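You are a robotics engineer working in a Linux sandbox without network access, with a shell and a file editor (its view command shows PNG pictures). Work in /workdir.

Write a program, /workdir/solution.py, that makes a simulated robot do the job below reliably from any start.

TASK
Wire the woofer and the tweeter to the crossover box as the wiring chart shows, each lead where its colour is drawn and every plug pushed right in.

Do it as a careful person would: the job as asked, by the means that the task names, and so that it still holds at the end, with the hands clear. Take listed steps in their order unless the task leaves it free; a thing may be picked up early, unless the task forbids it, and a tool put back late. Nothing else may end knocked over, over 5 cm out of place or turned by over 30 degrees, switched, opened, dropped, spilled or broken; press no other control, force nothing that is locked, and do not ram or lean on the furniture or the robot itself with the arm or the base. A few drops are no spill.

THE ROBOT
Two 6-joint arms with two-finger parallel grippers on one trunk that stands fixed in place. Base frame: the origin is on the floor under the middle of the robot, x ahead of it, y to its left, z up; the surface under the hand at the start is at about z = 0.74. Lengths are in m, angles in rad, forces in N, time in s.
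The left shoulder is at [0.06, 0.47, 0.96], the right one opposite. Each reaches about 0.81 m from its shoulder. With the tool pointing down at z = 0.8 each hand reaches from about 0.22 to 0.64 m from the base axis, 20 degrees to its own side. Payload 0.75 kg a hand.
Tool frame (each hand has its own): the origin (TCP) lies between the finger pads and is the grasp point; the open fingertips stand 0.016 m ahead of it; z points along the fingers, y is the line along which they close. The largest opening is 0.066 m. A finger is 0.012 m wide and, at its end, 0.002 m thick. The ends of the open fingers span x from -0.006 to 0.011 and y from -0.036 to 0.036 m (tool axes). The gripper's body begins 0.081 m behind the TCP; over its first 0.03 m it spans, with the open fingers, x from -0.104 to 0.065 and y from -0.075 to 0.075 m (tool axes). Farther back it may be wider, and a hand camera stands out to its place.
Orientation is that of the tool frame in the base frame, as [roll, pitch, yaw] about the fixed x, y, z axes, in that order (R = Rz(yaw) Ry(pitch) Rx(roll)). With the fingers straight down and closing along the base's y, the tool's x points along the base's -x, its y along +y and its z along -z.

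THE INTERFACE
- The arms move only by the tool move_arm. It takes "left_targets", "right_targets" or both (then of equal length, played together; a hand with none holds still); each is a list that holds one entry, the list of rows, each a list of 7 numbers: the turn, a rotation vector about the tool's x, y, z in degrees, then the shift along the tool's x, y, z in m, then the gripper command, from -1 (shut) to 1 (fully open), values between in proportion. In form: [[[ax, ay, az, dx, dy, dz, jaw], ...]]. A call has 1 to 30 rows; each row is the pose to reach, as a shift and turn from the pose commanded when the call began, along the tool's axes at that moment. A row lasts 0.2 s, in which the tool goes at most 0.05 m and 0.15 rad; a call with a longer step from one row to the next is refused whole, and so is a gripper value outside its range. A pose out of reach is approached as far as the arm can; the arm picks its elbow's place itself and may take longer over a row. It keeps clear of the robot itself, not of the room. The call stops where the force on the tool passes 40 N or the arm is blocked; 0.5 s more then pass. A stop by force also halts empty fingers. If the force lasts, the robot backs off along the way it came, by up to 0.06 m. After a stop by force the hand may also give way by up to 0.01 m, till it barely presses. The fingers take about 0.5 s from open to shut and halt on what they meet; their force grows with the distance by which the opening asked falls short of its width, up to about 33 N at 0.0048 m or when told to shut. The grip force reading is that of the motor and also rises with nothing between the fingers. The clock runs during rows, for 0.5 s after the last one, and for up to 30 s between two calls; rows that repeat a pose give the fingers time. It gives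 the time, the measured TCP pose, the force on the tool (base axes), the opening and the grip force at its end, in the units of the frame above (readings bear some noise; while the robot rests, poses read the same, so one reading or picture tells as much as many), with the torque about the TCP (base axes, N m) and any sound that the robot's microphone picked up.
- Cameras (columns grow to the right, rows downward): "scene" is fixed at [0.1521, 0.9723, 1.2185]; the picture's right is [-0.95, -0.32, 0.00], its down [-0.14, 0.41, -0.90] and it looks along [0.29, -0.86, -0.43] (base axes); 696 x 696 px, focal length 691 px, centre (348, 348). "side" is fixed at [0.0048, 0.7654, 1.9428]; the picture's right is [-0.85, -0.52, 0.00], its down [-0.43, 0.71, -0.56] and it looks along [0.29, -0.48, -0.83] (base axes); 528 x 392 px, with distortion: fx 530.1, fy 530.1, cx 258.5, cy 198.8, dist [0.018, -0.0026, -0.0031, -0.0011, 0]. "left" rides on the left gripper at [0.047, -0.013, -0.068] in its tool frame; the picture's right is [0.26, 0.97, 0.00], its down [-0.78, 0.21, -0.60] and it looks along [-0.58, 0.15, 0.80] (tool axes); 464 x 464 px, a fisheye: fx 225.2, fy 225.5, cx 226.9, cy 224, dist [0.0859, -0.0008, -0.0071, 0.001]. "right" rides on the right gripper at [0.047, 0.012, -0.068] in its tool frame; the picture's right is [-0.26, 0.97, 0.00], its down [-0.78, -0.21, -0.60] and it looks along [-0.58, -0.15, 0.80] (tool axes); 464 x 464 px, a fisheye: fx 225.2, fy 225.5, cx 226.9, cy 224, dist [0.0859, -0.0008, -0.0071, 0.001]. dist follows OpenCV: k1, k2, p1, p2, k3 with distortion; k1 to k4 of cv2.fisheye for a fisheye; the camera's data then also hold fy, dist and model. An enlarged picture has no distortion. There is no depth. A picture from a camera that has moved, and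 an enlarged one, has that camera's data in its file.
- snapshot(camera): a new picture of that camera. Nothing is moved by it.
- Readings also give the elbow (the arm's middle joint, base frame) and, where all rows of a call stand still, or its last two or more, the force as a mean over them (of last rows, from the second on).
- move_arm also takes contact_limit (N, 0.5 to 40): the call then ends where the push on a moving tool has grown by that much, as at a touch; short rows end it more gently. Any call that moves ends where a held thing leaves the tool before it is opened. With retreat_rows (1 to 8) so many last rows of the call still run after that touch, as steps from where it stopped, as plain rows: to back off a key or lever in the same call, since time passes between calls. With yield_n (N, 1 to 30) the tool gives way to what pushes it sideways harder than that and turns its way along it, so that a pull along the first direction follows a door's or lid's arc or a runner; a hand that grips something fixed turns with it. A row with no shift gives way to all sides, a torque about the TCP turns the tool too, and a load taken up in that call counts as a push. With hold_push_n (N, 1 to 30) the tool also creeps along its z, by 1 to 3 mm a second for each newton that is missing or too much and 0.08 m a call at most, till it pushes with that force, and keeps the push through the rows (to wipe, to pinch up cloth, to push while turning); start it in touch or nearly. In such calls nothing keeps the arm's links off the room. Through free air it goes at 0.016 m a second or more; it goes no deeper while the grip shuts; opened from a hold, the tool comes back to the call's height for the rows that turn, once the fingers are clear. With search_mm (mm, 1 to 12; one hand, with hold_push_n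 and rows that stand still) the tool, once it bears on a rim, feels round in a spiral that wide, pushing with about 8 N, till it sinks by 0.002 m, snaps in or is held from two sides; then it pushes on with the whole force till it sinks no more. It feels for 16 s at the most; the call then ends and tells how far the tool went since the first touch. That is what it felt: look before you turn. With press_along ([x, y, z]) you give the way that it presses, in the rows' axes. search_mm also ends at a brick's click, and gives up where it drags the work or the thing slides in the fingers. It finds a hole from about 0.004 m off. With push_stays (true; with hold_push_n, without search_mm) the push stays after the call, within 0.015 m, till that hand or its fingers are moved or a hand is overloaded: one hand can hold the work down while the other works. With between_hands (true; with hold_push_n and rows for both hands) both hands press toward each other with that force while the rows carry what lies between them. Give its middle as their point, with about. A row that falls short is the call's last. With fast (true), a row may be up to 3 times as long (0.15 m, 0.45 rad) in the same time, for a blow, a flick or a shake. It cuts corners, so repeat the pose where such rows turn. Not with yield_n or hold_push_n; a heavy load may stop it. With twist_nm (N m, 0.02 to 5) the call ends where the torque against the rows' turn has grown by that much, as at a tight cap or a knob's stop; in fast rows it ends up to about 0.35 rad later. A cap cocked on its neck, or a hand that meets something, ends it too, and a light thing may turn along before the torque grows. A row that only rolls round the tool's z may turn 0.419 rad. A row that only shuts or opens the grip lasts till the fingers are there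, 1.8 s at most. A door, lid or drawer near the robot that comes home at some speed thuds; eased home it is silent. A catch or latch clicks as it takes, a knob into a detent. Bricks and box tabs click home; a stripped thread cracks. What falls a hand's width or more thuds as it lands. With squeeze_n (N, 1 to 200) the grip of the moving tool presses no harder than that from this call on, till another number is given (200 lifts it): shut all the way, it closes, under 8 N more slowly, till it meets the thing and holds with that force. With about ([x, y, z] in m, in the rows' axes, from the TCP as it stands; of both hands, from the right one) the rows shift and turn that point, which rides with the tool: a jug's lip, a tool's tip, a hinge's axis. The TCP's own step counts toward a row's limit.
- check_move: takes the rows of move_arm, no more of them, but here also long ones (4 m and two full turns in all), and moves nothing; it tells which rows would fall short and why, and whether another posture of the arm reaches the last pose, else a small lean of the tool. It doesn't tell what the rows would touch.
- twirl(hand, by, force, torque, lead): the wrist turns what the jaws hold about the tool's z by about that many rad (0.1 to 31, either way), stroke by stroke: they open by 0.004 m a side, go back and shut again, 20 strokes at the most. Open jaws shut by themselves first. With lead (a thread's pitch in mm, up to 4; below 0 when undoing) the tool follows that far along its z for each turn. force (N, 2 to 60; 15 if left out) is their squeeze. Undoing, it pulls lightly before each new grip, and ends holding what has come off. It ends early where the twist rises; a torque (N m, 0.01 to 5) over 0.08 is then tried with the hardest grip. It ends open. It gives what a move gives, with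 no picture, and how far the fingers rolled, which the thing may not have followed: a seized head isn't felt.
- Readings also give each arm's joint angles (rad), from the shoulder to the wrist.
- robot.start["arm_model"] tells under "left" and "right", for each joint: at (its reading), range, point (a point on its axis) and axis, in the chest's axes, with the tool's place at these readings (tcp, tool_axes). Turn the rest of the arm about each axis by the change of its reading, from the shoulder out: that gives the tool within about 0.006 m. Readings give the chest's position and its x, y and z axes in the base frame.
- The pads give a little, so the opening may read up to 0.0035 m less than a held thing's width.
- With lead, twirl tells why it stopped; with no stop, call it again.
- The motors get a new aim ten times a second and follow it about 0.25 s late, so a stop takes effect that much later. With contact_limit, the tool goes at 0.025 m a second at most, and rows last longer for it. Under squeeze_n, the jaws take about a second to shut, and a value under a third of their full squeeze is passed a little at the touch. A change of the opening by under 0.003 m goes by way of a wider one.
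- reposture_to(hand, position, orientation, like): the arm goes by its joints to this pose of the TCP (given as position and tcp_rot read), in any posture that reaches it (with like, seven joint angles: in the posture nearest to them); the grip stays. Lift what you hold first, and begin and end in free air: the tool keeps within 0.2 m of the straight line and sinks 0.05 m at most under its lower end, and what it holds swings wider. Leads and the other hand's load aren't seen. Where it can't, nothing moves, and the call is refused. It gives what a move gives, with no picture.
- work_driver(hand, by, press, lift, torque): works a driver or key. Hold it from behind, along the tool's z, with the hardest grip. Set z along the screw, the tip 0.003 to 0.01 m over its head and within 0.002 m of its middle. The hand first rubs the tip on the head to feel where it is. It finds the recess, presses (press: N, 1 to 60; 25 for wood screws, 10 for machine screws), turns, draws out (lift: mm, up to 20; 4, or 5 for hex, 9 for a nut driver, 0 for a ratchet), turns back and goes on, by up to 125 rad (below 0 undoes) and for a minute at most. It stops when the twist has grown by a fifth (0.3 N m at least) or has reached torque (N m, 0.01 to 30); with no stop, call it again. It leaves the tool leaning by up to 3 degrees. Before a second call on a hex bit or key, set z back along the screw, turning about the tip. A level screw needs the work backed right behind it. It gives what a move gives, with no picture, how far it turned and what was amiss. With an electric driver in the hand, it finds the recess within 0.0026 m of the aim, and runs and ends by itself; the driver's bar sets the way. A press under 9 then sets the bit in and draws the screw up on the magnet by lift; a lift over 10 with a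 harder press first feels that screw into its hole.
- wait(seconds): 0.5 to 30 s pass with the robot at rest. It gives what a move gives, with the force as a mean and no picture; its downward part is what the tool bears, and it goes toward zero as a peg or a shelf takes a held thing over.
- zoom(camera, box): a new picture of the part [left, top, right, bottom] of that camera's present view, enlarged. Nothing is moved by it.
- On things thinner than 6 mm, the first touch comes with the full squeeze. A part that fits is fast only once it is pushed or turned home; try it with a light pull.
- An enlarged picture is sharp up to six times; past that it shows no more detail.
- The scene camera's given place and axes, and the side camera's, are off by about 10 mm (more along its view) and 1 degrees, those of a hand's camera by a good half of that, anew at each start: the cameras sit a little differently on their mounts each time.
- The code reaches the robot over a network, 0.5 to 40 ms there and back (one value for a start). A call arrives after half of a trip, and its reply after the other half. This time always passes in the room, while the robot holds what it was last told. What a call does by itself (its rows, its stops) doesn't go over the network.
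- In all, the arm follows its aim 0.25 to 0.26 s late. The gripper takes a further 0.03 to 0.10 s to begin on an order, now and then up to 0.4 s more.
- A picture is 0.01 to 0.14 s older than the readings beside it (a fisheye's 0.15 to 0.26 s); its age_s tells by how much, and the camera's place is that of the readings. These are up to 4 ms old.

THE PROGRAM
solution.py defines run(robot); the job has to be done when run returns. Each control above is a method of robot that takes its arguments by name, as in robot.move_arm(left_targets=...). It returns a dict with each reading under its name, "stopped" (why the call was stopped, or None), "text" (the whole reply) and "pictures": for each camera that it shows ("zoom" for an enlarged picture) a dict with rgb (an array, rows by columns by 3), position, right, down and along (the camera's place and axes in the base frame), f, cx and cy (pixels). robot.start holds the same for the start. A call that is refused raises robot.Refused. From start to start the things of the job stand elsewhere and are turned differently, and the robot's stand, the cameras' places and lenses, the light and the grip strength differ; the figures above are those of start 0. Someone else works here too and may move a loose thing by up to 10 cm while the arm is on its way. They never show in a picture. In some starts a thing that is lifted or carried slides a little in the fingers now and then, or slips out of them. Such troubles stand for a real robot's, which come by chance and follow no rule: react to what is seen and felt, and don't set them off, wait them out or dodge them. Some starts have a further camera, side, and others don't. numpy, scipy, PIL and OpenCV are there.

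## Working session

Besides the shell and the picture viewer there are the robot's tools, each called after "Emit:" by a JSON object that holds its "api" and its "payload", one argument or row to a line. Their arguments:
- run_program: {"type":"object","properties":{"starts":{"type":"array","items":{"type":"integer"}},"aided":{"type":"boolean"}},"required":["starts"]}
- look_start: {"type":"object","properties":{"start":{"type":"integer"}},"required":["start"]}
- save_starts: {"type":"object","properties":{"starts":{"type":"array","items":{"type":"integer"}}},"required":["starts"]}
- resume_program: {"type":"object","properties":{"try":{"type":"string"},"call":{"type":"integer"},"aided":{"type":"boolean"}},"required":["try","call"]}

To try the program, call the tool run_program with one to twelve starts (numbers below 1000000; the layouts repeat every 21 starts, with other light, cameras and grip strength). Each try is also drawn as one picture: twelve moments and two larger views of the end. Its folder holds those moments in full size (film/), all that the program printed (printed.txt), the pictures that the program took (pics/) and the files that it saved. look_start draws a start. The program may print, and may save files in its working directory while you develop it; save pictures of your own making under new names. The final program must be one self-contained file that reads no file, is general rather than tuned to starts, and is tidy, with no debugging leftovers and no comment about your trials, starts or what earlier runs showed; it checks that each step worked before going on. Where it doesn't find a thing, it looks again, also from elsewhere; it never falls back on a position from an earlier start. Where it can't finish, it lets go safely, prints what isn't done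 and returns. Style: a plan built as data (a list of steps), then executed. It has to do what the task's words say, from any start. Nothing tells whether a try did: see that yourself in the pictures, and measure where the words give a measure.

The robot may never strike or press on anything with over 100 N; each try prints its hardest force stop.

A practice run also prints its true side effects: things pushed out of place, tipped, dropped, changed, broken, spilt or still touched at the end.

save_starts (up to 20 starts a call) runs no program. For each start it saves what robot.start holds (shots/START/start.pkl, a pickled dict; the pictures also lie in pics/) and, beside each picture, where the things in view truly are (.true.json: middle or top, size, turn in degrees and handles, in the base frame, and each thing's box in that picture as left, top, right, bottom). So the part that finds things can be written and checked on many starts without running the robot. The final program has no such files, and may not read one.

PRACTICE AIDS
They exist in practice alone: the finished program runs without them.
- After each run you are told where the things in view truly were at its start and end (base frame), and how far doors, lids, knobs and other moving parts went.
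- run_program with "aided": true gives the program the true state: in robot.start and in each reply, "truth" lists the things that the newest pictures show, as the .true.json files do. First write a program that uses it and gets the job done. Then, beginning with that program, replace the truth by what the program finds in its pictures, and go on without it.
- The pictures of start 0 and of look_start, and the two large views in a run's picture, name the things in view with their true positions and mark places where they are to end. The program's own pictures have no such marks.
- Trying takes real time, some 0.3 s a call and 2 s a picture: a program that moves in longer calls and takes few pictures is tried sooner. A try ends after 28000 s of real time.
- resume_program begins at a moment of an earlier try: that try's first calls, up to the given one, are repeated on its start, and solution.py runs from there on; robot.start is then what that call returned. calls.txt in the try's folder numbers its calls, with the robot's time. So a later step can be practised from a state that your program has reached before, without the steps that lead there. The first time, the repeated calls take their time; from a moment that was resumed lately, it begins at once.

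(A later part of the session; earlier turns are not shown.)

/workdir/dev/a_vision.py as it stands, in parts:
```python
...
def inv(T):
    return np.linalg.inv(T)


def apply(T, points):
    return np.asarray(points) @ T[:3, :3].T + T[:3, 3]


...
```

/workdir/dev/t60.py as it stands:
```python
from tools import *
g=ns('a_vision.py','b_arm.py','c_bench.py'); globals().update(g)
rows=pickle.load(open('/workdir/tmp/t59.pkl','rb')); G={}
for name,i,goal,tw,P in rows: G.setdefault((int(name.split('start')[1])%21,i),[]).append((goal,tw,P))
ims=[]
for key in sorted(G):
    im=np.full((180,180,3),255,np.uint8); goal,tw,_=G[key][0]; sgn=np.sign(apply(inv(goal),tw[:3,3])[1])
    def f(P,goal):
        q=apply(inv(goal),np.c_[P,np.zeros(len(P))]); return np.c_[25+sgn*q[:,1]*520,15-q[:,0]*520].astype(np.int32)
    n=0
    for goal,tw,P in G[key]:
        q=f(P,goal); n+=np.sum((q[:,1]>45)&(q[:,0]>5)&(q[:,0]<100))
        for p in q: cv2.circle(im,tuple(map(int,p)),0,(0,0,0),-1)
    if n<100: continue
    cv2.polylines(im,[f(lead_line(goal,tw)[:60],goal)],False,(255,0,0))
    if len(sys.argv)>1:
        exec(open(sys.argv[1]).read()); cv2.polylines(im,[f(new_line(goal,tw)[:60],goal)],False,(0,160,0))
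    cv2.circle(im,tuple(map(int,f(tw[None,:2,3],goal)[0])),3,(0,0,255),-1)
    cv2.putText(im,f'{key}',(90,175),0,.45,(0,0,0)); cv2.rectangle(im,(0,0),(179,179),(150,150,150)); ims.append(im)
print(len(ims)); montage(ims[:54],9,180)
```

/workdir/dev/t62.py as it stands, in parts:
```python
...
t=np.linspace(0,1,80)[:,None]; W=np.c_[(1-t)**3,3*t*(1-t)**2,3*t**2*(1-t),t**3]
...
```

```bash
cd /workdir/dev; sed -n '1,13p' t61.py > t62.py; cat >> t62.py <<'E'
from scipy.interpolate import CubicSpline
A=np.array
def curve(T,p):
    c=p[0]*T[1]-p[1]
    K=A([[-0.025,0],[-p[2],0.5*c-p[3]],[-p[4],c],T]); u=np.r_[0,np.cumsum(np.linalg.norm(np.diff(K,axis=0),axis=1))]
    return CubicSpline(u/u[-1],K,bc_type='natural')(t[:,0])
dist=lambda p:[cKDTree(curve(T,p)).query(q)[0] for T,q,_ in D]
loss=lambda p:np.mean([np.mean(np.log(1+(d/0.008)**2)) for d in dist(p)])
r=minimize(loss,[.5,.04,.12,.04,.19],method='Nelder-Mead',options=dict(maxfev=800,xatol=.002,fatol=.001)); print(np.round(r.x,3).tolist(),round(r.fun,3),np.percentile(np.concatenate(dist(r.x)),[50,75,90])*1000)
open('nl.py','w').write(f'''
from scipy.interpolate import CubicSpline
def new_line(goal,tw,p={np.round(r.x,3).tolist()}):
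    T=apply(inv(goal),tw[:3,3]); s=np.sign(T[1]); c=p[0]*T[1]-p[1]*s
    K=np.array([[-0.025,0,0],[-p[2],0.5*c-p[3]*s,0],[-p[4],c,0],T*[1,1,0]]); u=np.r_[0,np.cumsum(np.linalg.norm(np.diff(K,axis=0),axis=1))]
    return apply(goal,CubicSpline(u/u[-1],K,bc_type='natural')(np.linspace(0,1,60)))[:,:2]
''')
E
timeout 570 python3 t62.py; sed -i 's/montage(ims\[:54\],9,180)/montage(ims[::2][:36],9,180)/' t60.py; python3 t60.py nl.py
```

```text
[-0.003, -0.015, 0.21, -0.007, 0.21] 1.085 [ 8.97 15.51 23.24]
74
```

View /workdir/tmp/m.jpg

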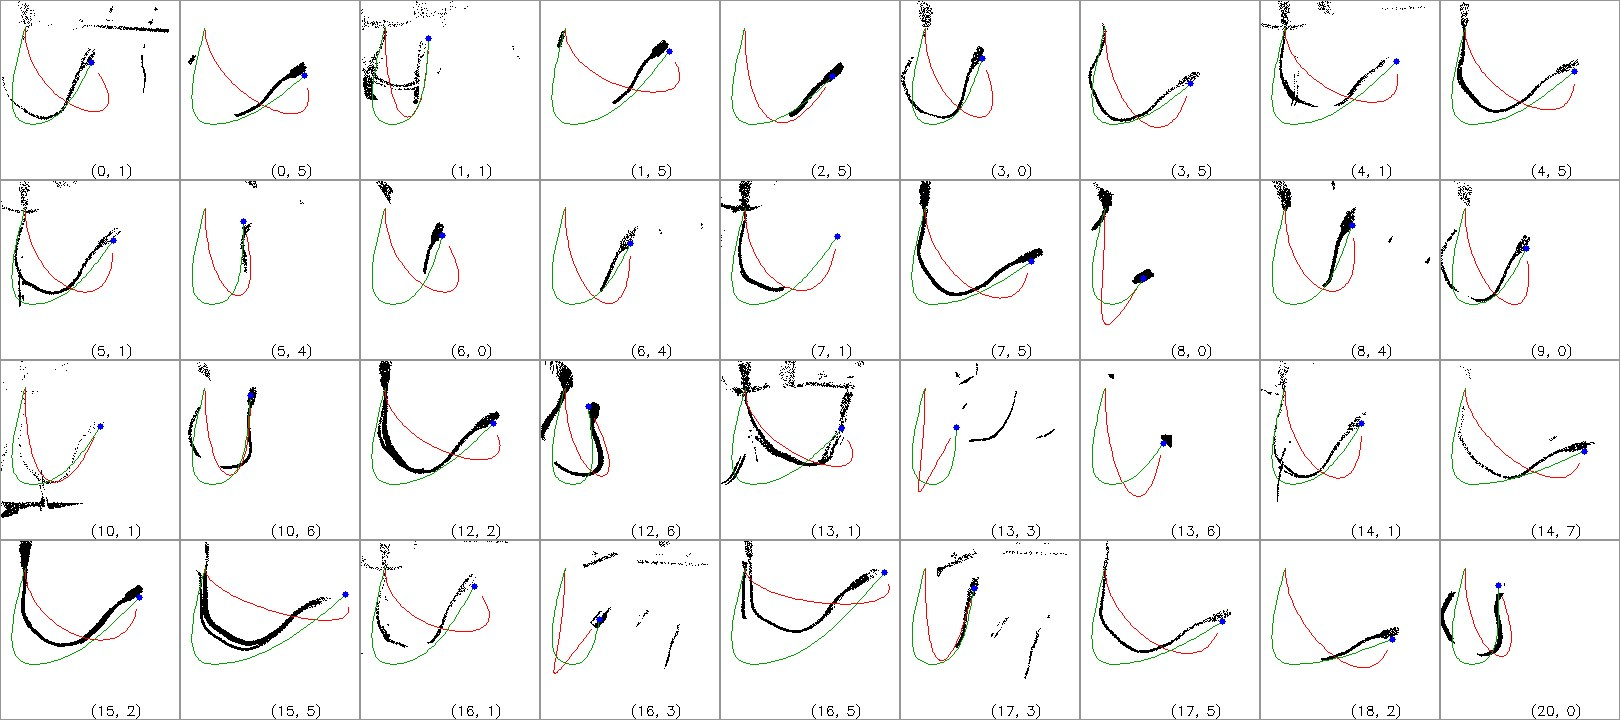

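```bash
cd /workdir/dev; ls; wc -l *.py; cat build.sh final.sh head.txt
```

```text
a_vision.py
b_arm.py
build.sh
c_bench.py
d_job.py
final.sh
gr.py
head.txt
lay.py
mkstate.py
nl.py
old
s_state.py
show.py
t1.py
t10.py
t11.py
t12.py
t13.py
t14.py
t15.py
t16.py
t17.py
t18.py
t19.py
t2.py
t20.py
t21.py
t22.py
t23.py
t24.py
t25.py
t26.py
t27.py
t28.py
t29.py
t3.py
t30.py
t31.py
t32.py
t33.py
t34.py
t35.py
t36.py
t37.py
t38.py
t39.py
t4.py
t40.py
t41.py
t42.py
t43.py
t44.py
t45.py
t46.py
t47.py
t48.py
t49.py
t5.py
t50.py
t51.py
t52.py
t53.py
t54.py
t55.py
t56.py
t57.py
t58.py
t59.py
t6.py
t60.py
t61.py
t62.py
t7.py
t8.py
t9.py
tl.py
tools.py
tr.py
x_exp1.py
x_exp2.py
x_exp3.py
x_exp4.py
x_exp5.py
x_exp6.py
x_exp7.py
z_dev.py
   534 a_vision.py
   218 b_arm.py
   155 c_bench.py
   695 d_job.py
     9 gr.py
    36 lay.py
    36 mkstate.py
     6 nl.py
    15 s_state.py
    28 show.py
    20 t1.py
    36 t10.py
    14 t11.py
    17 t12.py
    10 t13.py
    19 t14.py
    22 t15.py
    28 t16.py
    15 t17.py
    11 t18.py
    27 t19.py
    15 t2.py
    25 t20.py
    23 t21.py
    12 t22.py
    16 t23.py
    23 t24.py
    24 t25.py
    22 t26.py
    14 t27.py
    13 t28.py
    42 t29.py
    28 t3.py
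    26 t30.py
    16 t31.py
    28 t32.py
    21 t33.py
    26 t34.py
    27 t35.py
    24 t36.py
    18 t37.py
    21 t38.py
    11 t39.py
    24 t4.py
    13 t40.py
    20 t41.py
    10 t42.py
    23 t43.py
    14 t44.py
    19 t45.py
    23 t46.py
    31 t47.py
    35 t48.py
    26 t49.py
    26 t5.py
    22 t50.py
    19 t51.py
    38 t52.py
    27 t53.py
    26 t54.py
    18 t55.py
    19 t56.py
    34 t57.py
    20 t58.py
    33 t59.py
    23 t6.py
    20 t60.py
    23 t61.py
    29 t62.py
    27 t7.py
    15 t8.py
    20 t9.py
    34 tl.py
    50 tools.py
    15 tr.py
    31 x_exp1.py
    51 x_exp2.py
    40 x_exp3.py
    77 x_exp4.py
    28 x_exp5.py
    31 x_exp6.py
    40 x_exp7.py
    52 z_dev.py
  3552 total
#!/bin/bash
cd /workdir/dev; cat "$@" z_dev.py > ../solution.py; python3 -c "import ast;ast.parse(open('../solution.py').read())"
#!/bin/bash
cd /workdir/dev
{ cat head.txt; cat a_vision.py b_arm.py c_bench.py d_job.py | grep -v '#DEV'; } > ../solution.py
python3 -c "import ast;ast.parse(open('../solution.py').read())"
"""Wires the woofer and the tweeter to the crossover box as the wiring chart shows.

The hand cameras find the sockets, the chart and the plugs. Each plug is then taken by its barrel, looked at
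in the fingers, pushed into its socket till it snaps home, and looked at again once the hand has let go.
The plan is a list of steps; a step that does not work ends with the hand let go and is tried afresh.

Lengths are in m, angles in rad, forces in N; poses are 4x4 matrices in the base frame unless said otherwise.
"""
```

```bash
cd /workdir/dev; cat d_job.py
```

```text
# ---------------------------------------------------------------- the job

CLEAR = TABLE + 0.125
NAMES = [box + pole for box in ("woofer", "LOW", "HIGH", "tweeter") for pole in (" +", " -")]
CROSSOVER = (1, 2)
HALF_FRONTS = (0.08, 0.066, 0.066, 0.08)
BOX_TOP = 0.05
LIKELY = 0.58
AIMS = MM * np.array([[0, 0.4], [0, 1.4], [0, 0.4], [0, 2.6], [-1.5, 0.4], [1.5, 0.4], [0, -1.4]])
PATIENCE = 3000


class Job:
    """What is known of the bench, and the things that the robot does there. Sockets count from 0 at the left."""

    def __init__(self, robot):
        self.robot = robot
        self.arms = [Arm(robot, "left"), Arm(robot, "right")]
        self.working = None
        self.hold = None
        self.pairs = []
        self.chart = None
        self.loose = {colour: [] for colour in COLOURS}  # (score, pose) of the plugs on the table, the surest first
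        self.missed = []  # where a plug was thought to lie and did not
        self.gaps = {}  # for each socket with a plug in it, how much of the pin shows
        self.fumbles = Counter()
        self.grips_tried = Counter()
        self.presses = Counter()
        self.snags = Counter()
        self.crossings = Counter()
        self.laid = []  # where plugs have been laid down

    # ------------------------------------------------------------ the bench as known

    @property
    def time(self):
        return max(arm.reply["t"] for arm in self.arms)

    def socket(self, index):
        return self.pairs[index // 2] @ pose((0, SOCKET_SIDE * (1 - 2 * (index % 2)), 0))

    def plugged(self, index):
        """The pose of the plug that sticks in a socket."""
        return self.socket(index) @ pose((-self.gaps[index], 0, 0)) @ SEATED

    def plugged_solids(self):
        return [apply(self.plugged(index), solid * [1.05, 1.3, 1.3]) for index in self.gaps for solid in PLUG_SOLIDS[:2]]

    def is_home(self, index):
        """Whether a plug is right in. One that has been pressed home again gets the benefit of the doubt."""
        return self.gaps.get(index, PIN) < (1.1 if self.presses[index] else 0.65) * MM

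    def sticks_out(self, index):
        return index in self.gaps and not self.is_home(index)

    def open_sockets(self, colour):
        return [index for index in range(8) if self.chart[index] == colour and index not in self.gaps]

    def ends(self, colour):
        """The poses of a lead's plugs, as far as they are known."""
        return ([self.plugged(index) for index in self.gaps if self.chart[index] == colour]
                + [plug for score, plug in self.loose[colour] if score >= LIKELY])

    def on_bench(self, points, margin=2 * MM):
        """Which points lie on the open table, at least so far before the boxes."""
        free = (np.abs(points[:, 1]) < 0.65) & (points[:, 0] > 0.15)
        for pair in self.pairs:
            local = apply(inv(pair), points)
            free &= (local[:, 0] < -margin) | (np.abs(local[:, 1]) > 0.11 + margin)
        return free & (points[:, 0] < max(pair[0, 3] for pair in self.pairs) + 0.06)

    def room(self, points):
        """The least distance from these points to the boxes."""
        gaps = []
        for pair, half in zip(self.pairs, HALF_FRONTS):
            x, y, z = apply(inv(pair), points).T
            gaps.append(np.max([-x, np.abs(y) - half, z - BOX_TOP], 0).min())
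        return min(gaps)

    # ------------------------------------------------------------ choosing holds and places

    def socket_holds(self, index):
        """For each arm and pitch, the easiest way to push a plug into a socket; the easier ones of these."""
        holds = []
        for arm in self.arms:
            for pitch in np.array([16, 21, 26, 31, 37]) * DEG:
                in_hand, choices = plug_in_hand(pitch), []
                for lean in np.array([0, 10, 20, 28]) * DEG * -arm.outward:
                    pushed = self.socket(index) @ pose((15 * MM, 0, 0), (lean, 0, 0)) @ SEATED @ inv(in_hand)
                    strain = max(arm.strain(shifted(pushed, by)) for by in ((0, 0, 0), (-0.03, 0, 0.075)))
                    choices.append(Hold(strain + 1.2 * pitch ** 2 + 2 * lean ** 2, arm, index, in_hand, lean))
                holds.append(easiest(choices))
        return [hold for hold in holds if hold.cost < easiest(holds).cost + 0.9]

    def best_hold(self, plug, holds, skews=(-24, -12, 12, 24)):
        """Of these holds, the easiest when the plug has first to be taken from where it lies."""
        others = [other for colour in COLOURS for other in self.ends(colour) if 1e-6 < apart(other, plug) < 0.1]
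        fixed = [self.plugged(index) @ pose((x, 0, 0)) for index in self.gaps for x in (4 * MM, -14 * MM)
                 if apart(self.plugged(index), plug) < 0.15]
        ways = [(0, AJAR, 0), (0, 17 * MM, 0.25)] + [(skew * DEG, AJAR, (skew / 45) ** 2) for skew in skews]
        choices = []
        for hold in holds:
            for skew, opening, cost in ways:
                choice = replace(hold, skew=skew, opening=opening)
                tool = choice.tool_at(plug)
                points = hand_points(tool, opening)
                choice.cost += cost + 2 * max(0, 1 - min(self.room(points), room_by_plugs(points, fixed)) / (4 * MM)) ** 2
                choice.cost += 0.3 * np.clip(1 - room_by_plugs(points, others) / (3 * MM), 0, 2) ** 2
                if not choices or choice.cost < easiest(choices).cost:
                    choice.cost += 0.7 * max(hold.arm.strain(drawn_up(tool, height)) for height in (0, 0.08)) ** 1.5
                    choices.append(choice)
        return easiest(choices)

    def moving_hold(self, plug, index):
        """A hold on the barrel, the sleeve, the pin or the cable by which to move a plug; each time another one."""
        holds = {}
        for back in np.array([2, 10, 20, -22, 34]) * MM:
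            choices = [Hold(pitch ** 2, arm, index, plug_in_hand(pitch, back))
                       for arm in self.arms for pitch in np.array([3, 16, 26, 37]) * DEG]
            holds[back] = self.best_hold(plug, choices, skews=(-24, 24) * int(back == 2 * MM))
        back = min(holds, key=lambda back: holds[back].cost + 15 * abs(back) + 0.7 * self.grips_tried[index, back])
        self.grips_tried[index, back] += 1
        return holds[back]

    def free_spot(self, hold):
        """A place before the boxes to lay the plug in the hand, clear of the other leads and handy for its socket."""
        colour, here = self.chart[hold.index], (hold.arm.tool @ hold.plug)[:3, 3]
        lines = [lead_line(*self.ends(other)) for other in COLOURS if other != colour and len(self.ends(other)) == 2]
        side = 1 if hold.index == self.chart.index(colour) else -1

        def awkwardness(spot):
            cost = 2 * np.linalg.norm(spot[:2, 3] - here[:2]) + 2 * apart(spot, self.socket(hold.index))
            cost += sum(0.6 * np.exp(-(np.linalg.norm(line - spot[:2, 3], axis=1).min() / 0.025) ** 2) for line in lines)
            cost += sum(0.3 * np.exp(-(apart(spot, tried) / 0.04) ** 2) for tried in self.laid)
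            for twin in self.ends(colour):
                cost += 30 * (max(0, apart(spot, twin) - 0.25) + max(0, 0.04 - side * (spot[1, 3] - twin[1, 3])))
            return cost + hold.arm.strain(shifted(spot @ inv(hold.taken), (0, 0, 0.06)))

        places = grid(self.socket(hold.index)[0, 3] + np.arange(-8, 0) * 0.022, here[1] + span(0.18, 0.03), [TABLE + HALF_WIDTH])
        places = places[self.on_bench(places, 0.065) & ~self.on_bench(places, 0.125)]
        spots = sorted((level(place, yaw) for place in places for yaw in span(20 * DEG, 20 * DEG)), key=awkwardness)[:40]
        if not spots:
            return lying(hold.arm.tool @ hold.taken)
        holds = self.socket_holds(hold.index)
        return min(spots, key=lambda spot: awkwardness(spot) + self.best_hold(spot, holds, skews=()).cost)

    # ------------------------------------------------------------ getting about

    def park(self, arm):
        arm.travel(hand_pose((0.32, 0.44 * arm.outward, 0.97), pitch=10 * DEG), CLEAR + 0.03, FULL_OPENING)

    def use(self, arm):
        """Makes room for this arm."""
        if self.working not in (None, arm):
            self.park(self.working)
        self.working = arm
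        return arm

    def clear_hands(self):
        if self.working:
            self.park(self.working)
        self.working = None

    def let_go(self):
        """After a trouble: leaves the plug in its socket or lays it down, and lifts the open hand."""
        arm, hold = self.working, self.hold
        if arm is None:
            return
        try:
            if hold:
                arm.grip(0)
                if arm.opening > 2 * MM and not (hold.index in self.gaps and self.tip()[0] > 7 * MM):
                    self.gaps.pop(hold.index, None)
                    self.lay_down()
        finally:
            self.hold = None
            arm.grip(max(AJAR, arm.opening))
            arm.go(shifted(arm.tool, (-0.008, 0, max(0.01, CLEAR - arm.tool[2, 3]))), pace=0.02)

    # ------------------------------------------------------------ looking round

    def calibrate_cameras(self):
        for arm in self.arms:
            self.park(arm)
            for turn in (25, -50, 0):
                picture = self.robot.snapshot(camera=arm.side)["pictures"][arm.side]
                mount = calibrate_mount(picture, arm.mount, arm.opening)
                if mount is not None:
                    arm.mount = mount
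                    break
                arm.go(arm.tool @ pose(turn=(0, 0, turn * DEG)))
            else:
                raise Trouble(f"the {arm.side} camera does not show its fingers")

    def find_boxes(self):
        sightings = []
        for x, places in ((0.36, (0.29, 0.07)), (0.33, (0.4, 0.17))):
            for arm in self.arms:
                for y in np.multiply(places, arm.outward):
                    self.use(arm).travel(hand_pose((x, y, 0.88), pitch=42 * DEG), CLEAR, FULL_OPENING)
                    for side in (0.075, -0.075):
                        view = arm.look(np.array([0.52, y + side, TABLE + SOCKET_HEIGHT]), 0.26)
                        sightings += [Sighting(arm, fit) for fit in find_pairs(view)]
            if len(group_sightings(sightings)) == 4:
                break
        else:
            raise Trouble("the four pairs of sockets are not all in sight")
        self.pairs = calibrate(self.arms, sightings)
        for arm in self.arms[::-1]:
            for pair in self.pairs[::-arm.outward]:
                spot = pair @ hand_pose((-0.085, 0, 0.05), pitch=22 * DEG)
                if arm.strain(spot) < 1:
                    self.use(arm).travel(spot, CLEAR)
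                    sightings += [Sighting(arm, fit) for fit in find_pairs(arm.look(pair[:3, 3] - (0, 0, 0.01), 0.14))]
        self.pairs = calibrate(self.arms, sightings)
        note("pairs", pairs=self.pairs, n=len(sightings), offsets=[a.offsets for a in self.arms])  #DEV
        if len(self.pairs) != 4 or abs(apart(*self.pairs[1:3]) - 0.128) > 0.012:
            raise Trouble("the sockets seen are not those of a crossover between two speakers")

    def read_wiring(self):
        crossover = upright((self.pairs[1] + self.pairs[2]) / 2)
        for arm in sorted(self.arms, key=lambda arm: -arm.outward * crossover[1, 3]):
            for back, yaw in ((0.14, 0), (0.2, 8), (0.2, -8)):
                spot = crossover @ hand_pose((-back, -0.02 * arm.outward, 0.14), (yaw - 5 * arm.outward) * DEG, 35 * DEG)
                self.use(arm).travel(spot, CLEAR, FULL_OPENING)
                self.chart = read_chart(arm.look(apply(crossover, (0.25, 0, 0.13)), 0.48), crossover)
                if self.chart:
                    return
        raise Trouble("the wiring chart could not be read")

    def doubt(self, colour, plug):
        """What speaks against a plug there: it was missed there before, or would lie in a box, far aside or off its lead."""
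        aside = plug[0, 3] < 0.22 or not self.pairs[3][1, 3] - 0.15 < plug[1, 3] < self.pairs[0][1, 3] + 0.15
        in_box = self.room(plug[None, :3, 3]) < 3.5 * MM
        too_far = any(apart(plug, self.plugged(index)) > CABLE_LENGTH + 0.06 for index in self.gaps if self.chart[index] == colour)
        return 0.1 * sum(apart(plug, spot) < 0.02 for spot in self.missed) + 0.2 * (aside or in_box) + too_far

    def note_plugs(self, view, colours):
        """Adds what a view shows to the loose plugs."""
        view.hidden += hull_mask(view, self.plugged_solids(), 1)
        found = find_plugs(view, colours, self.on_bench)
        note("plugs", found=[(c, s, f.pose, f.share) for c, s, f in found], fits=[(f.pose, f.points, f.good, f.seen) for _, _, f in found])  #DEV
        for colour in colours:
            fresh = [(score - self.doubt(colour, fit.pose), lying(fit.pose)) for seen, score, fit in found if seen == colour]
            kept = []
            for score, plug in sorted(fresh + self.loose[colour], key=lambda entry: -entry[0]):
                if score > 0.45 and all(np.linalg.norm(apply(inv(other), plug[:3, 3]) / (3, 1, 1)) > 0.011 for _, other in kept):
                    kept.append((score, plug))
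            self.loose[colour] = kept[:len(self.open_sockets(colour))]

    def find_leads(self, colours=tuple(COLOURS), near=0.5):
        """Looks the table over, beginning near that y, till the loose plugs of these colours are found."""

        def lacking(sure):
            return [c for c in colours if sum(score > sure for score, _ in self.loose[c]) < len(self.open_sockets(c))]

        self.loose.update({colour: [] for colour in colours})
        for x, pitch, places in ((0.31, 12, (0.06, 0.24, 0.42)), (0.38, 20, (0.0, 0.15, 0.33)), (0.27, 2, (0.13, 0.33, 0.53))):
            for y in sorted(set(places) | set(np.negative(places)), key=lambda y: abs(y - near)):
                arm = self.use(self.arms[int(y < 0)])
                arm.travel(hand_pose((x, y, 0.92), pitch=pitch * DEG), CLEAR, FULL_OPENING)
                self.note_plugs(arm.look(), lacking(0.8))
                if not lacking(0.65):
                    break
            note("loose", loose=self.loose)  #DEV
            if not lacking(LIKELY):
                return
        if lacking(0):
            self.missed.clear()
            raise Trouble(f"not all {' and '.join(lacking(0))} plugs are in sight")

    def plug_for(self, index):
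        """Where the plug for a socket lies: of a lead's two, the left one goes to the left socket."""
        colour = self.chart[index]
        if len(self.loose[colour]) < len(self.open_sockets(colour)):
            self.find_leads([colour], self.socket(index)[1, 3])
        return sorted((plug for _, plug in self.loose[colour]), key=lambda T: -T[1, 3])[self.open_sockets(colour).index(index)]

    def seek_pair(self, view, own, reach):
        """The pose in a view of the pair with this number, within reach of where it was; None if it does not show."""
        pair, near, view = self.pairs[own], reach < 0.01, copy(view)
< truncated lines 284-412 >
...    length = min(length, max(0, slack - 0.03) / 1.6)
        return -length * (plug[:3, 0] if plug[0, 0] > 0.5 else np.eye(3)[0])

    def grasp(self, plug, hold):
        """Takes a plug off the table. The fingers come down shut, so that no other lead gets between them."""
        arm, colour = self.use(hold.arm), self.chart[hold.index]
        note("hold", index=hold.index, cost=hold.cost, side=hold.arm.side, plug=hold.plug, lean=hold.lean, skew=hold.skew, opening=hold.opening, at=plug)  #DEV
        if hold.cost > 4:
            raise Trouble(f"no hand can take the {colour} plug as it lies")
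        arm.travel(drawn_up(hold.tool_at(plug), 0.07), CLEAR, 2 * MM)
        arm.go(drawn_up(hold.tool_at(plug), 0.019), pace=0.015, rest=1)
        arm.grip(hold.opening)
        seen, view = self.follow_plug(arm, colour, plug, 8 * MM)
        arm.go(drawn_up(hold.tool_at(lying(seen)), 0.014), rest=2 * (hold.opening < AJAR))
        for _ in range(4):
            tool, sag = hold.tool_at(lying(seen)), arm.sag
            if abs(yaw_of(inv(plug) @ seen)) > 12 * DEG and self.room(hand_points(tool, hold.opening)) < 0:
                raise Trouble(f"the {colour} plug has been turned")
            arm.go(tool, pace=0.007, free=False)
            landed = arm.force[2] > 6
            if landed:
                arm.relax(sag)
            seen, view = self.follow_plug(arm, colour, seen, 4 * MM)
            miss = (inv(lying(seen)) @ arm.tool @ hold.taken)[:3, 3]
            if np.all(np.abs(miss) < MM * np.array([2.5, 2.5, 3.5 if landed else 1.8])):
                break
        if np.abs(miss).max() > 5 * MM:
            raise Trouble(f"the fingers do not get round the {colour} plug")
        self.hold, hold.plug = hold, squared_up(inv(arm.tool) @ seen)
        arm.grip(0)
        if arm.opening < 2 * MM:
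            raise Trouble(f"the fingers have missed the {colour} plug")
        self.loose[colour] = [entry for entry in self.loose[colour] if entry[1] is not plug]
        back = self.way_back(view, lying(seen), hold.index)
        note("back", back=back)  #DEV
        arm.go(*(shifted(arm.tool, share * back + (0, 0, up)) for share, up in ((0.12, 0.004), (0.85, 0.008), (1, 0.045))), pace=0.012)

    def put_down(self, spot):
        arm, colour = self.hold.arm, self.chart[self.hold.index]
        tool = spot @ inv(self.hold.taken)
        arm.go(shifted(tool, (0, 0, 0.03)), rest=1)
        arm.go(shifted(tool, (0, 0, 2 * MM)), pace=0.008, rest=0)
        self.hold = None
        self.loose[colour] = (self.loose[colour] + [(LIKELY, spot)])[:len(self.open_sockets(colour))]
        arm.grip(AJAR)
        arm.go(drawn_up(arm.tool, 0.05), pace=0.015, rest=0)

    def carry(self, goal, height):
        """Carries the plug in the hand a little at a time. If a lead pulls at it, goes back and puts it down."""
        hold, arm, path = self.hold, self.hold.arm, [self.hold.arm.tool]
        for corner in arm.route(goal, height):
            if not np.allclose(corner, path[-1]):
                path += between(path[-1], corner, 0.04, 0.5)
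        for count, tool in enumerate(path[1:]):
            arm.go(tool, rest=0, free=False)
            note("tug", tug=arm.tug, force=arm.force)  #DEV
            if arm.tug > 6.5 + 4 * self.snags[hold.index]:
                self.snags[hold.index] += 1
                passed = [T for T in path[:count] if self.on_bench((T @ hold.taken)[None, :3, 3], 0.06)]
                slack = (path[:1] + passed)[-1]
                arm.go(slack, free=False)
                self.put_down(lying(slack @ hold.taken))
                raise Trouble(f"a lead pulls at the {self.chart[hold.index]} plug")

    def lay_down(self):
        """Lays the plug in the hand at a free place."""
        hold, arm = self.hold, self.hold.arm
        if self.tip()[0] > -0.03:
            arm.go(arm.tool @ pose(-0.035 * hold.plug[:3, 0]), pace=0.012, rest=0)
        spot = self.free_spot(hold)
        note("lay", spot=spot, at=arm.tool @ hold.plug)  #DEV
        self.laid.append(spot)
        self.carry(spot @ inv(hold.taken), TABLE + 0.085)
        self.put_down(spot)

    def check_hold(self):
        """Sees that the plug is in the hand, and how it sits there."""
        arm, colour = self.hold.arm, self.chart[self.hold.index]
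        if not 9 * MM < arm.opening < 14.5 * MM:
            raise Trouble(f"the fingers are {arm.opening / MM:.0f} mm apart, which is not the width of a plug")
        guess = arm.tool @ squared_up(self.hold.plug)
        view = arm.look(apply(guess, (3 * MM, 0, 0)), 0.07)
        fit = fit_plug(view, colour, guess, [1.5 * MM, 0.3 * MM, 0.7 * MM, 2 * DEG, 1.5 * DEG, 0.7 * DEG])
        if fit.share < 0.75 or abs(fit.change[4]) > 2.5 * DEG:
            fit = track_plug(view, colour, guess, grid(span(8 * MM, MM), [0], span(3 * MM, MM)),
                             grid([0], span(25 * DEG, 5 * DEG), [0]), [4 * MM, 0.3 * MM, 1.5 * MM, 2 * DEG, 8 * DEG, 0.7 * DEG])
        note("fit", what="hold", fits=[(fit.pose, fit.points, fit.good, fit.seen)], held=inv(arm.tool) @ fit.pose, share=fit.share, cov=fit.covariance, change=fit.change, pose=fit.pose, colour=colour)  #DEV
        if fit.share < 0.5:
            raise Trouble(f"the {colour} plug does not show between the fingers as it should")
        if unit(fit.pose[:3, 3] - view.place[:3, 3]) @ fit.pose[:3, 0] > np.cos(18 * DEG):
            raise Trouble(f"the {colour} plug sits too steeply in the fingers")
        self.hold.plug = inv(arm.tool) @ fit.pose
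        if self.crossings[self.hold.index] < 3 and covered_share(view, colour, fit.pose) > 0.33:
            self.crossings[self.hold.index] += 1
            self.fumbles[self.hold.index] = 0
            raise Trouble(f"another lead has got between the fingers with the {colour} plug")

    def take(self, index):
        """Takes the plug for a socket. One that lies badly, or has just been fumbled, is first moved to a better place."""
        plug, holds = self.come_over(index), self.socket_holds(index)
        self.fumbles[index] += 1
        for moves in range(2):
            fumbled = moves == 0 and self.fumbles[index] % 2 == 0
            if fumbled or self.best_hold(plug, holds).cost > easiest(holds).cost + 1.5 + moves:
                self.grasp(plug, self.moving_hold(plug, index))
                self.lay_down()
                plug = self.come_over(index)
        self.grasp(plug, self.best_hold(plug, holds))
        self.check_hold()
        if abs((inv(self.hold.taken) @ self.hold.plug)[0, 3]) > 7 * MM:
            raise Trouble(f"the fingers hold the {self.chart[index]} plug too near an end")
        self.fumbles[index] = 0

    # ------------------------------------------------------------ plugging in

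    def tool_for(self, *tip):
        """The tool's pose that has the pin along the socket's axis, with its tip there in the socket's frame."""
        return self.socket(self.hold.index) @ pose(tip - TIP, (self.hold.lean, 0, 0)) @ inv(self.hold.plug)

    def tip(self):
        return apply(inv(self.socket(self.hold.index)) @ self.hold.arm.tool @ self.hold.plug, TIP)

    def finger_room(self, tool):
        return self.room(hand_points(tool, 2 * HALF_WIDTH))

    def run_up(self, depths, aim):
        """Steps along the axis through free air; gives the force that the joints' friction shows meanwhile."""
        arm, forces = self.hold.arm, []
        for depth in depths:
            arm.go(self.tool_for(depth, *aim), pace=0.006, gain=0.7)
            note("step", what="run", tip=self.tip(), force=arm.force)  #DEV
            forces.append(arm.force)
        return np.mean(forces[-3:], 0)

    def push(self, aim, drag):
        """Pushes the plug in step by step till it has snapped home, giving way sideways once the pin is in.

        Gives how much of the pin is thought to show then, or None if the pin has met the socket's rim.
        """
        arm, axes = self.hold.arm, self.socket(self.hold.index)[:3, :3]
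        sag, heading = arm.sag, arm.heading
        tip, load, owed, since_snap = self.tip(), np.zeros(3), 0, 0
        try:
            for _ in range(30):
                entered = tip[0] > 4 * MM
                if entered and np.all(arm.heading[:3] == heading[:3]):
                    arm.give_way(axes @ (np.clip(load, -5, 5) * (0, 0.9, 1.3)))
                arm.go(self.tool_for(tip[0] + 2.5 * MM, *(tip[1:] if entered else aim)), pace=0.006, gain=0.8, free=False)
                gained, tip = self.tip()[0] - tip[0], self.tip()
                load = axes.T @ (arm.force - drag)
                owed += 2.5 * MM - gained
                since_snap += since_snap > 0 or "snap" in (arm.reply.get("heard") or "")
                note("step", what="push", tip=tip, force=load, owed=owed)  #DEV
                if since_snap > 3 or (since_snap > 1 and load[0] < -12):
                    break
                if since_snap == 0 and tip[0] < 7 * MM and owed > (5.5 if tip[0] < 3.2 * MM else 10) * MM:
                    return None
                too_hard = load[0] < -26 or (tip[0] > PIN and np.linalg.norm(arm.force) > 30)
                if too_hard or (since_snap == 0 and tip[0] > PIN + 7 * MM) or self.finger_room(arm.tool) < 0:
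                    break
            return 0 if since_snap else max(2 * MM, PIN - tip[0])
        finally:
            arm.relax(sag)

    def put_in(self):
        arm, index = self.hold.arm, self.hold.index
        self.carry(self.tool_for(-0.035, 0, 0.075), CLEAR)
        for aim in AIMS:
            arm.go(self.tool_for(-0.022, 0, 0.075), self.tool_for(0.002, 0, 0.075))
            self.sight_pair(arm, index)
            arm.go(self.tool_for(-0.024, 0, 0.065), self.tool_for(-0.03, *aim), self.tool_for(-0.02, *aim), pace=0.02)
            self.check_hold()
            half_in = self.tool_for(PIN / 2, 0, 0)
            if self.finger_room(half_in) < 2 * MM or arm.strain(half_in) > self.hold.cost + 1:
                raise Trouble(f"the {self.chart[index]} plug has slid too far in the fingers")
            drag = self.run_up(MM * np.array([-14, -9, -5, -2]), aim)
            self.gaps[index] = PIN / 2
            gap = self.push(aim, drag)
            if gap is not None:
                return self.leave(gap)
            arm.go(self.tool_for(-0.02, *self.tip()[1:]), pace=0.008, rest=0)
            del self.gaps[index]
        raise Trouble(f"the {self.chart[index]} plug does not find the socket {NAMES[index]}")

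    def leave(self, gap):
        """Lets go of a plug in its socket, and looks how far it is in."""
        arm, index = self.hold.arm, self.hold.index
        self.hold, self.gaps[index] = None, gap
        arm.grip(AJAR)
        arm.go(shifted(arm.tool, (-0.004, 0, 0.025)), pace=0.015, rest=0)
        arm.go(shifted(arm.tool, (-0.002, 0, 0.035)), opening=FULL_OPENING, rest=3)
        self.measure_gap(self.sight_pair(arm, index), index)

    def take_in_socket(self, index):
        """Takes hold of a plug that sticks in its socket; gives the force that the joints' friction shows."""
        hold, depth = easiest(self.socket_holds(index)), PIN - self.gaps[index]
        arm, self.hold = self.use(hold.arm), hold
        arm.travel(self.tool_for(depth - 0.012, 0, 0.03), CLEAR - 0.02, AJAR, rest=1)
        arm.go(self.tool_for(depth - 0.012, 0, 0), pace=0.01, rest=0)
        drag = self.run_up(depth + MM * np.array([-7, -3, 0]), (0, 0))
        hold.plug = hold.plug @ pose((depth - self.tip()[0], 0, 0))
        arm.grip(0)
        return drag

    def press_home(self, index):
        self.presses[index] += 1
        gap = self.push((0, 0), self.take_in_socket(index))
        self.leave(self.gaps[index] if gap is None else gap)

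    def pull_out(self, index):
        """Draws a plug that will not go right in out again, and lays it down."""
        self.presses[index] = 0
        self.take_in_socket(index)
        self.hold.arm.go(self.tool_for(-0.02, 0, 0), pace=0.004)
        self.check_hold()
        del self.gaps[index]
        self.lay_down()

    # ------------------------------------------------------------ the steps

    def connect(self, index):
        """Sees to it that the plug which the chart shows at a socket is right in."""
        if self.sticks_out(index):
            self.inspect(index)
        if self.gaps.get(index, 0) > 2 * MM and self.presses[index] >= 4:
            self.pull_out(index)
        if index not in self.gaps:
            self.take(index)
            self.put_in()
        for _ in range(2):
            if self.sticks_out(index):
                self.press_home(index)
        if not self.is_home(index):
            raise Trouble(f"the {self.chart[index]} plug is not right in the socket {NAMES[index]}")

    def wiring_steps(self):
        lies = [self.plug_for(index) for index in range(8)]
        goals = [self.socket(index) @ SEATED for index in range(8)]
        return [Step(f"the {self.chart[index]} plug in {NAMES[index]}", self.connect, (index,))
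                for index in wiring_order(self.chart, lies, goals)]


# ---------------------------------------------------------------- the plan

Step = namedtuple("Step", "name action arguments", defaults=[()])


def execute(job, plan, tries):
    """Runs the steps, each up to so many times; gives those that did not work."""
    failed, troubles = [], (Trouble, job.robot.Refused, ValueError, cv2.error)
    for step in plan:
        for _ in range(tries if job.time < PATIENCE else 1):
            try:
                note("step", what="begin", name=step.name)  #DEV
                step.action(*step.arguments)
                break
            except troubles as trouble:
                print(f"{step.name}: {trouble}")
                note("trouble", text=f"{step.name}: {trouble}")  #DEV
                try:
                    job.let_go()
                except troubles as trouble:
                    print(f"letting go: {trouble}")
                    note("trouble", text=f"letting go: {trouble}")  #DEV
        else:
            failed.append(step)
    return failed


def run(robot):
    job = Job(robot)
    survey = [Step("the hand cameras", job.calibrate_cameras), Step("the boxes", job.find_boxes),
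              Step("the chart", job.read_wiring), Step("the leads", job.find_leads)]
    if not any(execute(job, [step], 3) for step in survey):
        wiring = job.wiring_steps()
        checks = [Step(f"a look at {NAMES[index][:-2]}", job.inspect, (index, index + 1)) for index in (6, 4, 2, 0)]
        for _ in range(3):
            execute(job, wiring, 4)
            execute(job, checks, 2)
            if all(map(job.is_home, range(8))) or job.time > PATIENCE:
                break
    execute(job, [Step("the hands clear", job.clear_hands)], 2)
    undone = [NAMES[index] for index in range(8) if not job.is_home(index)]
    print("Not done: the plugs for " + ", ".join(undone) if undone else "All eight plugs are right in.")
```

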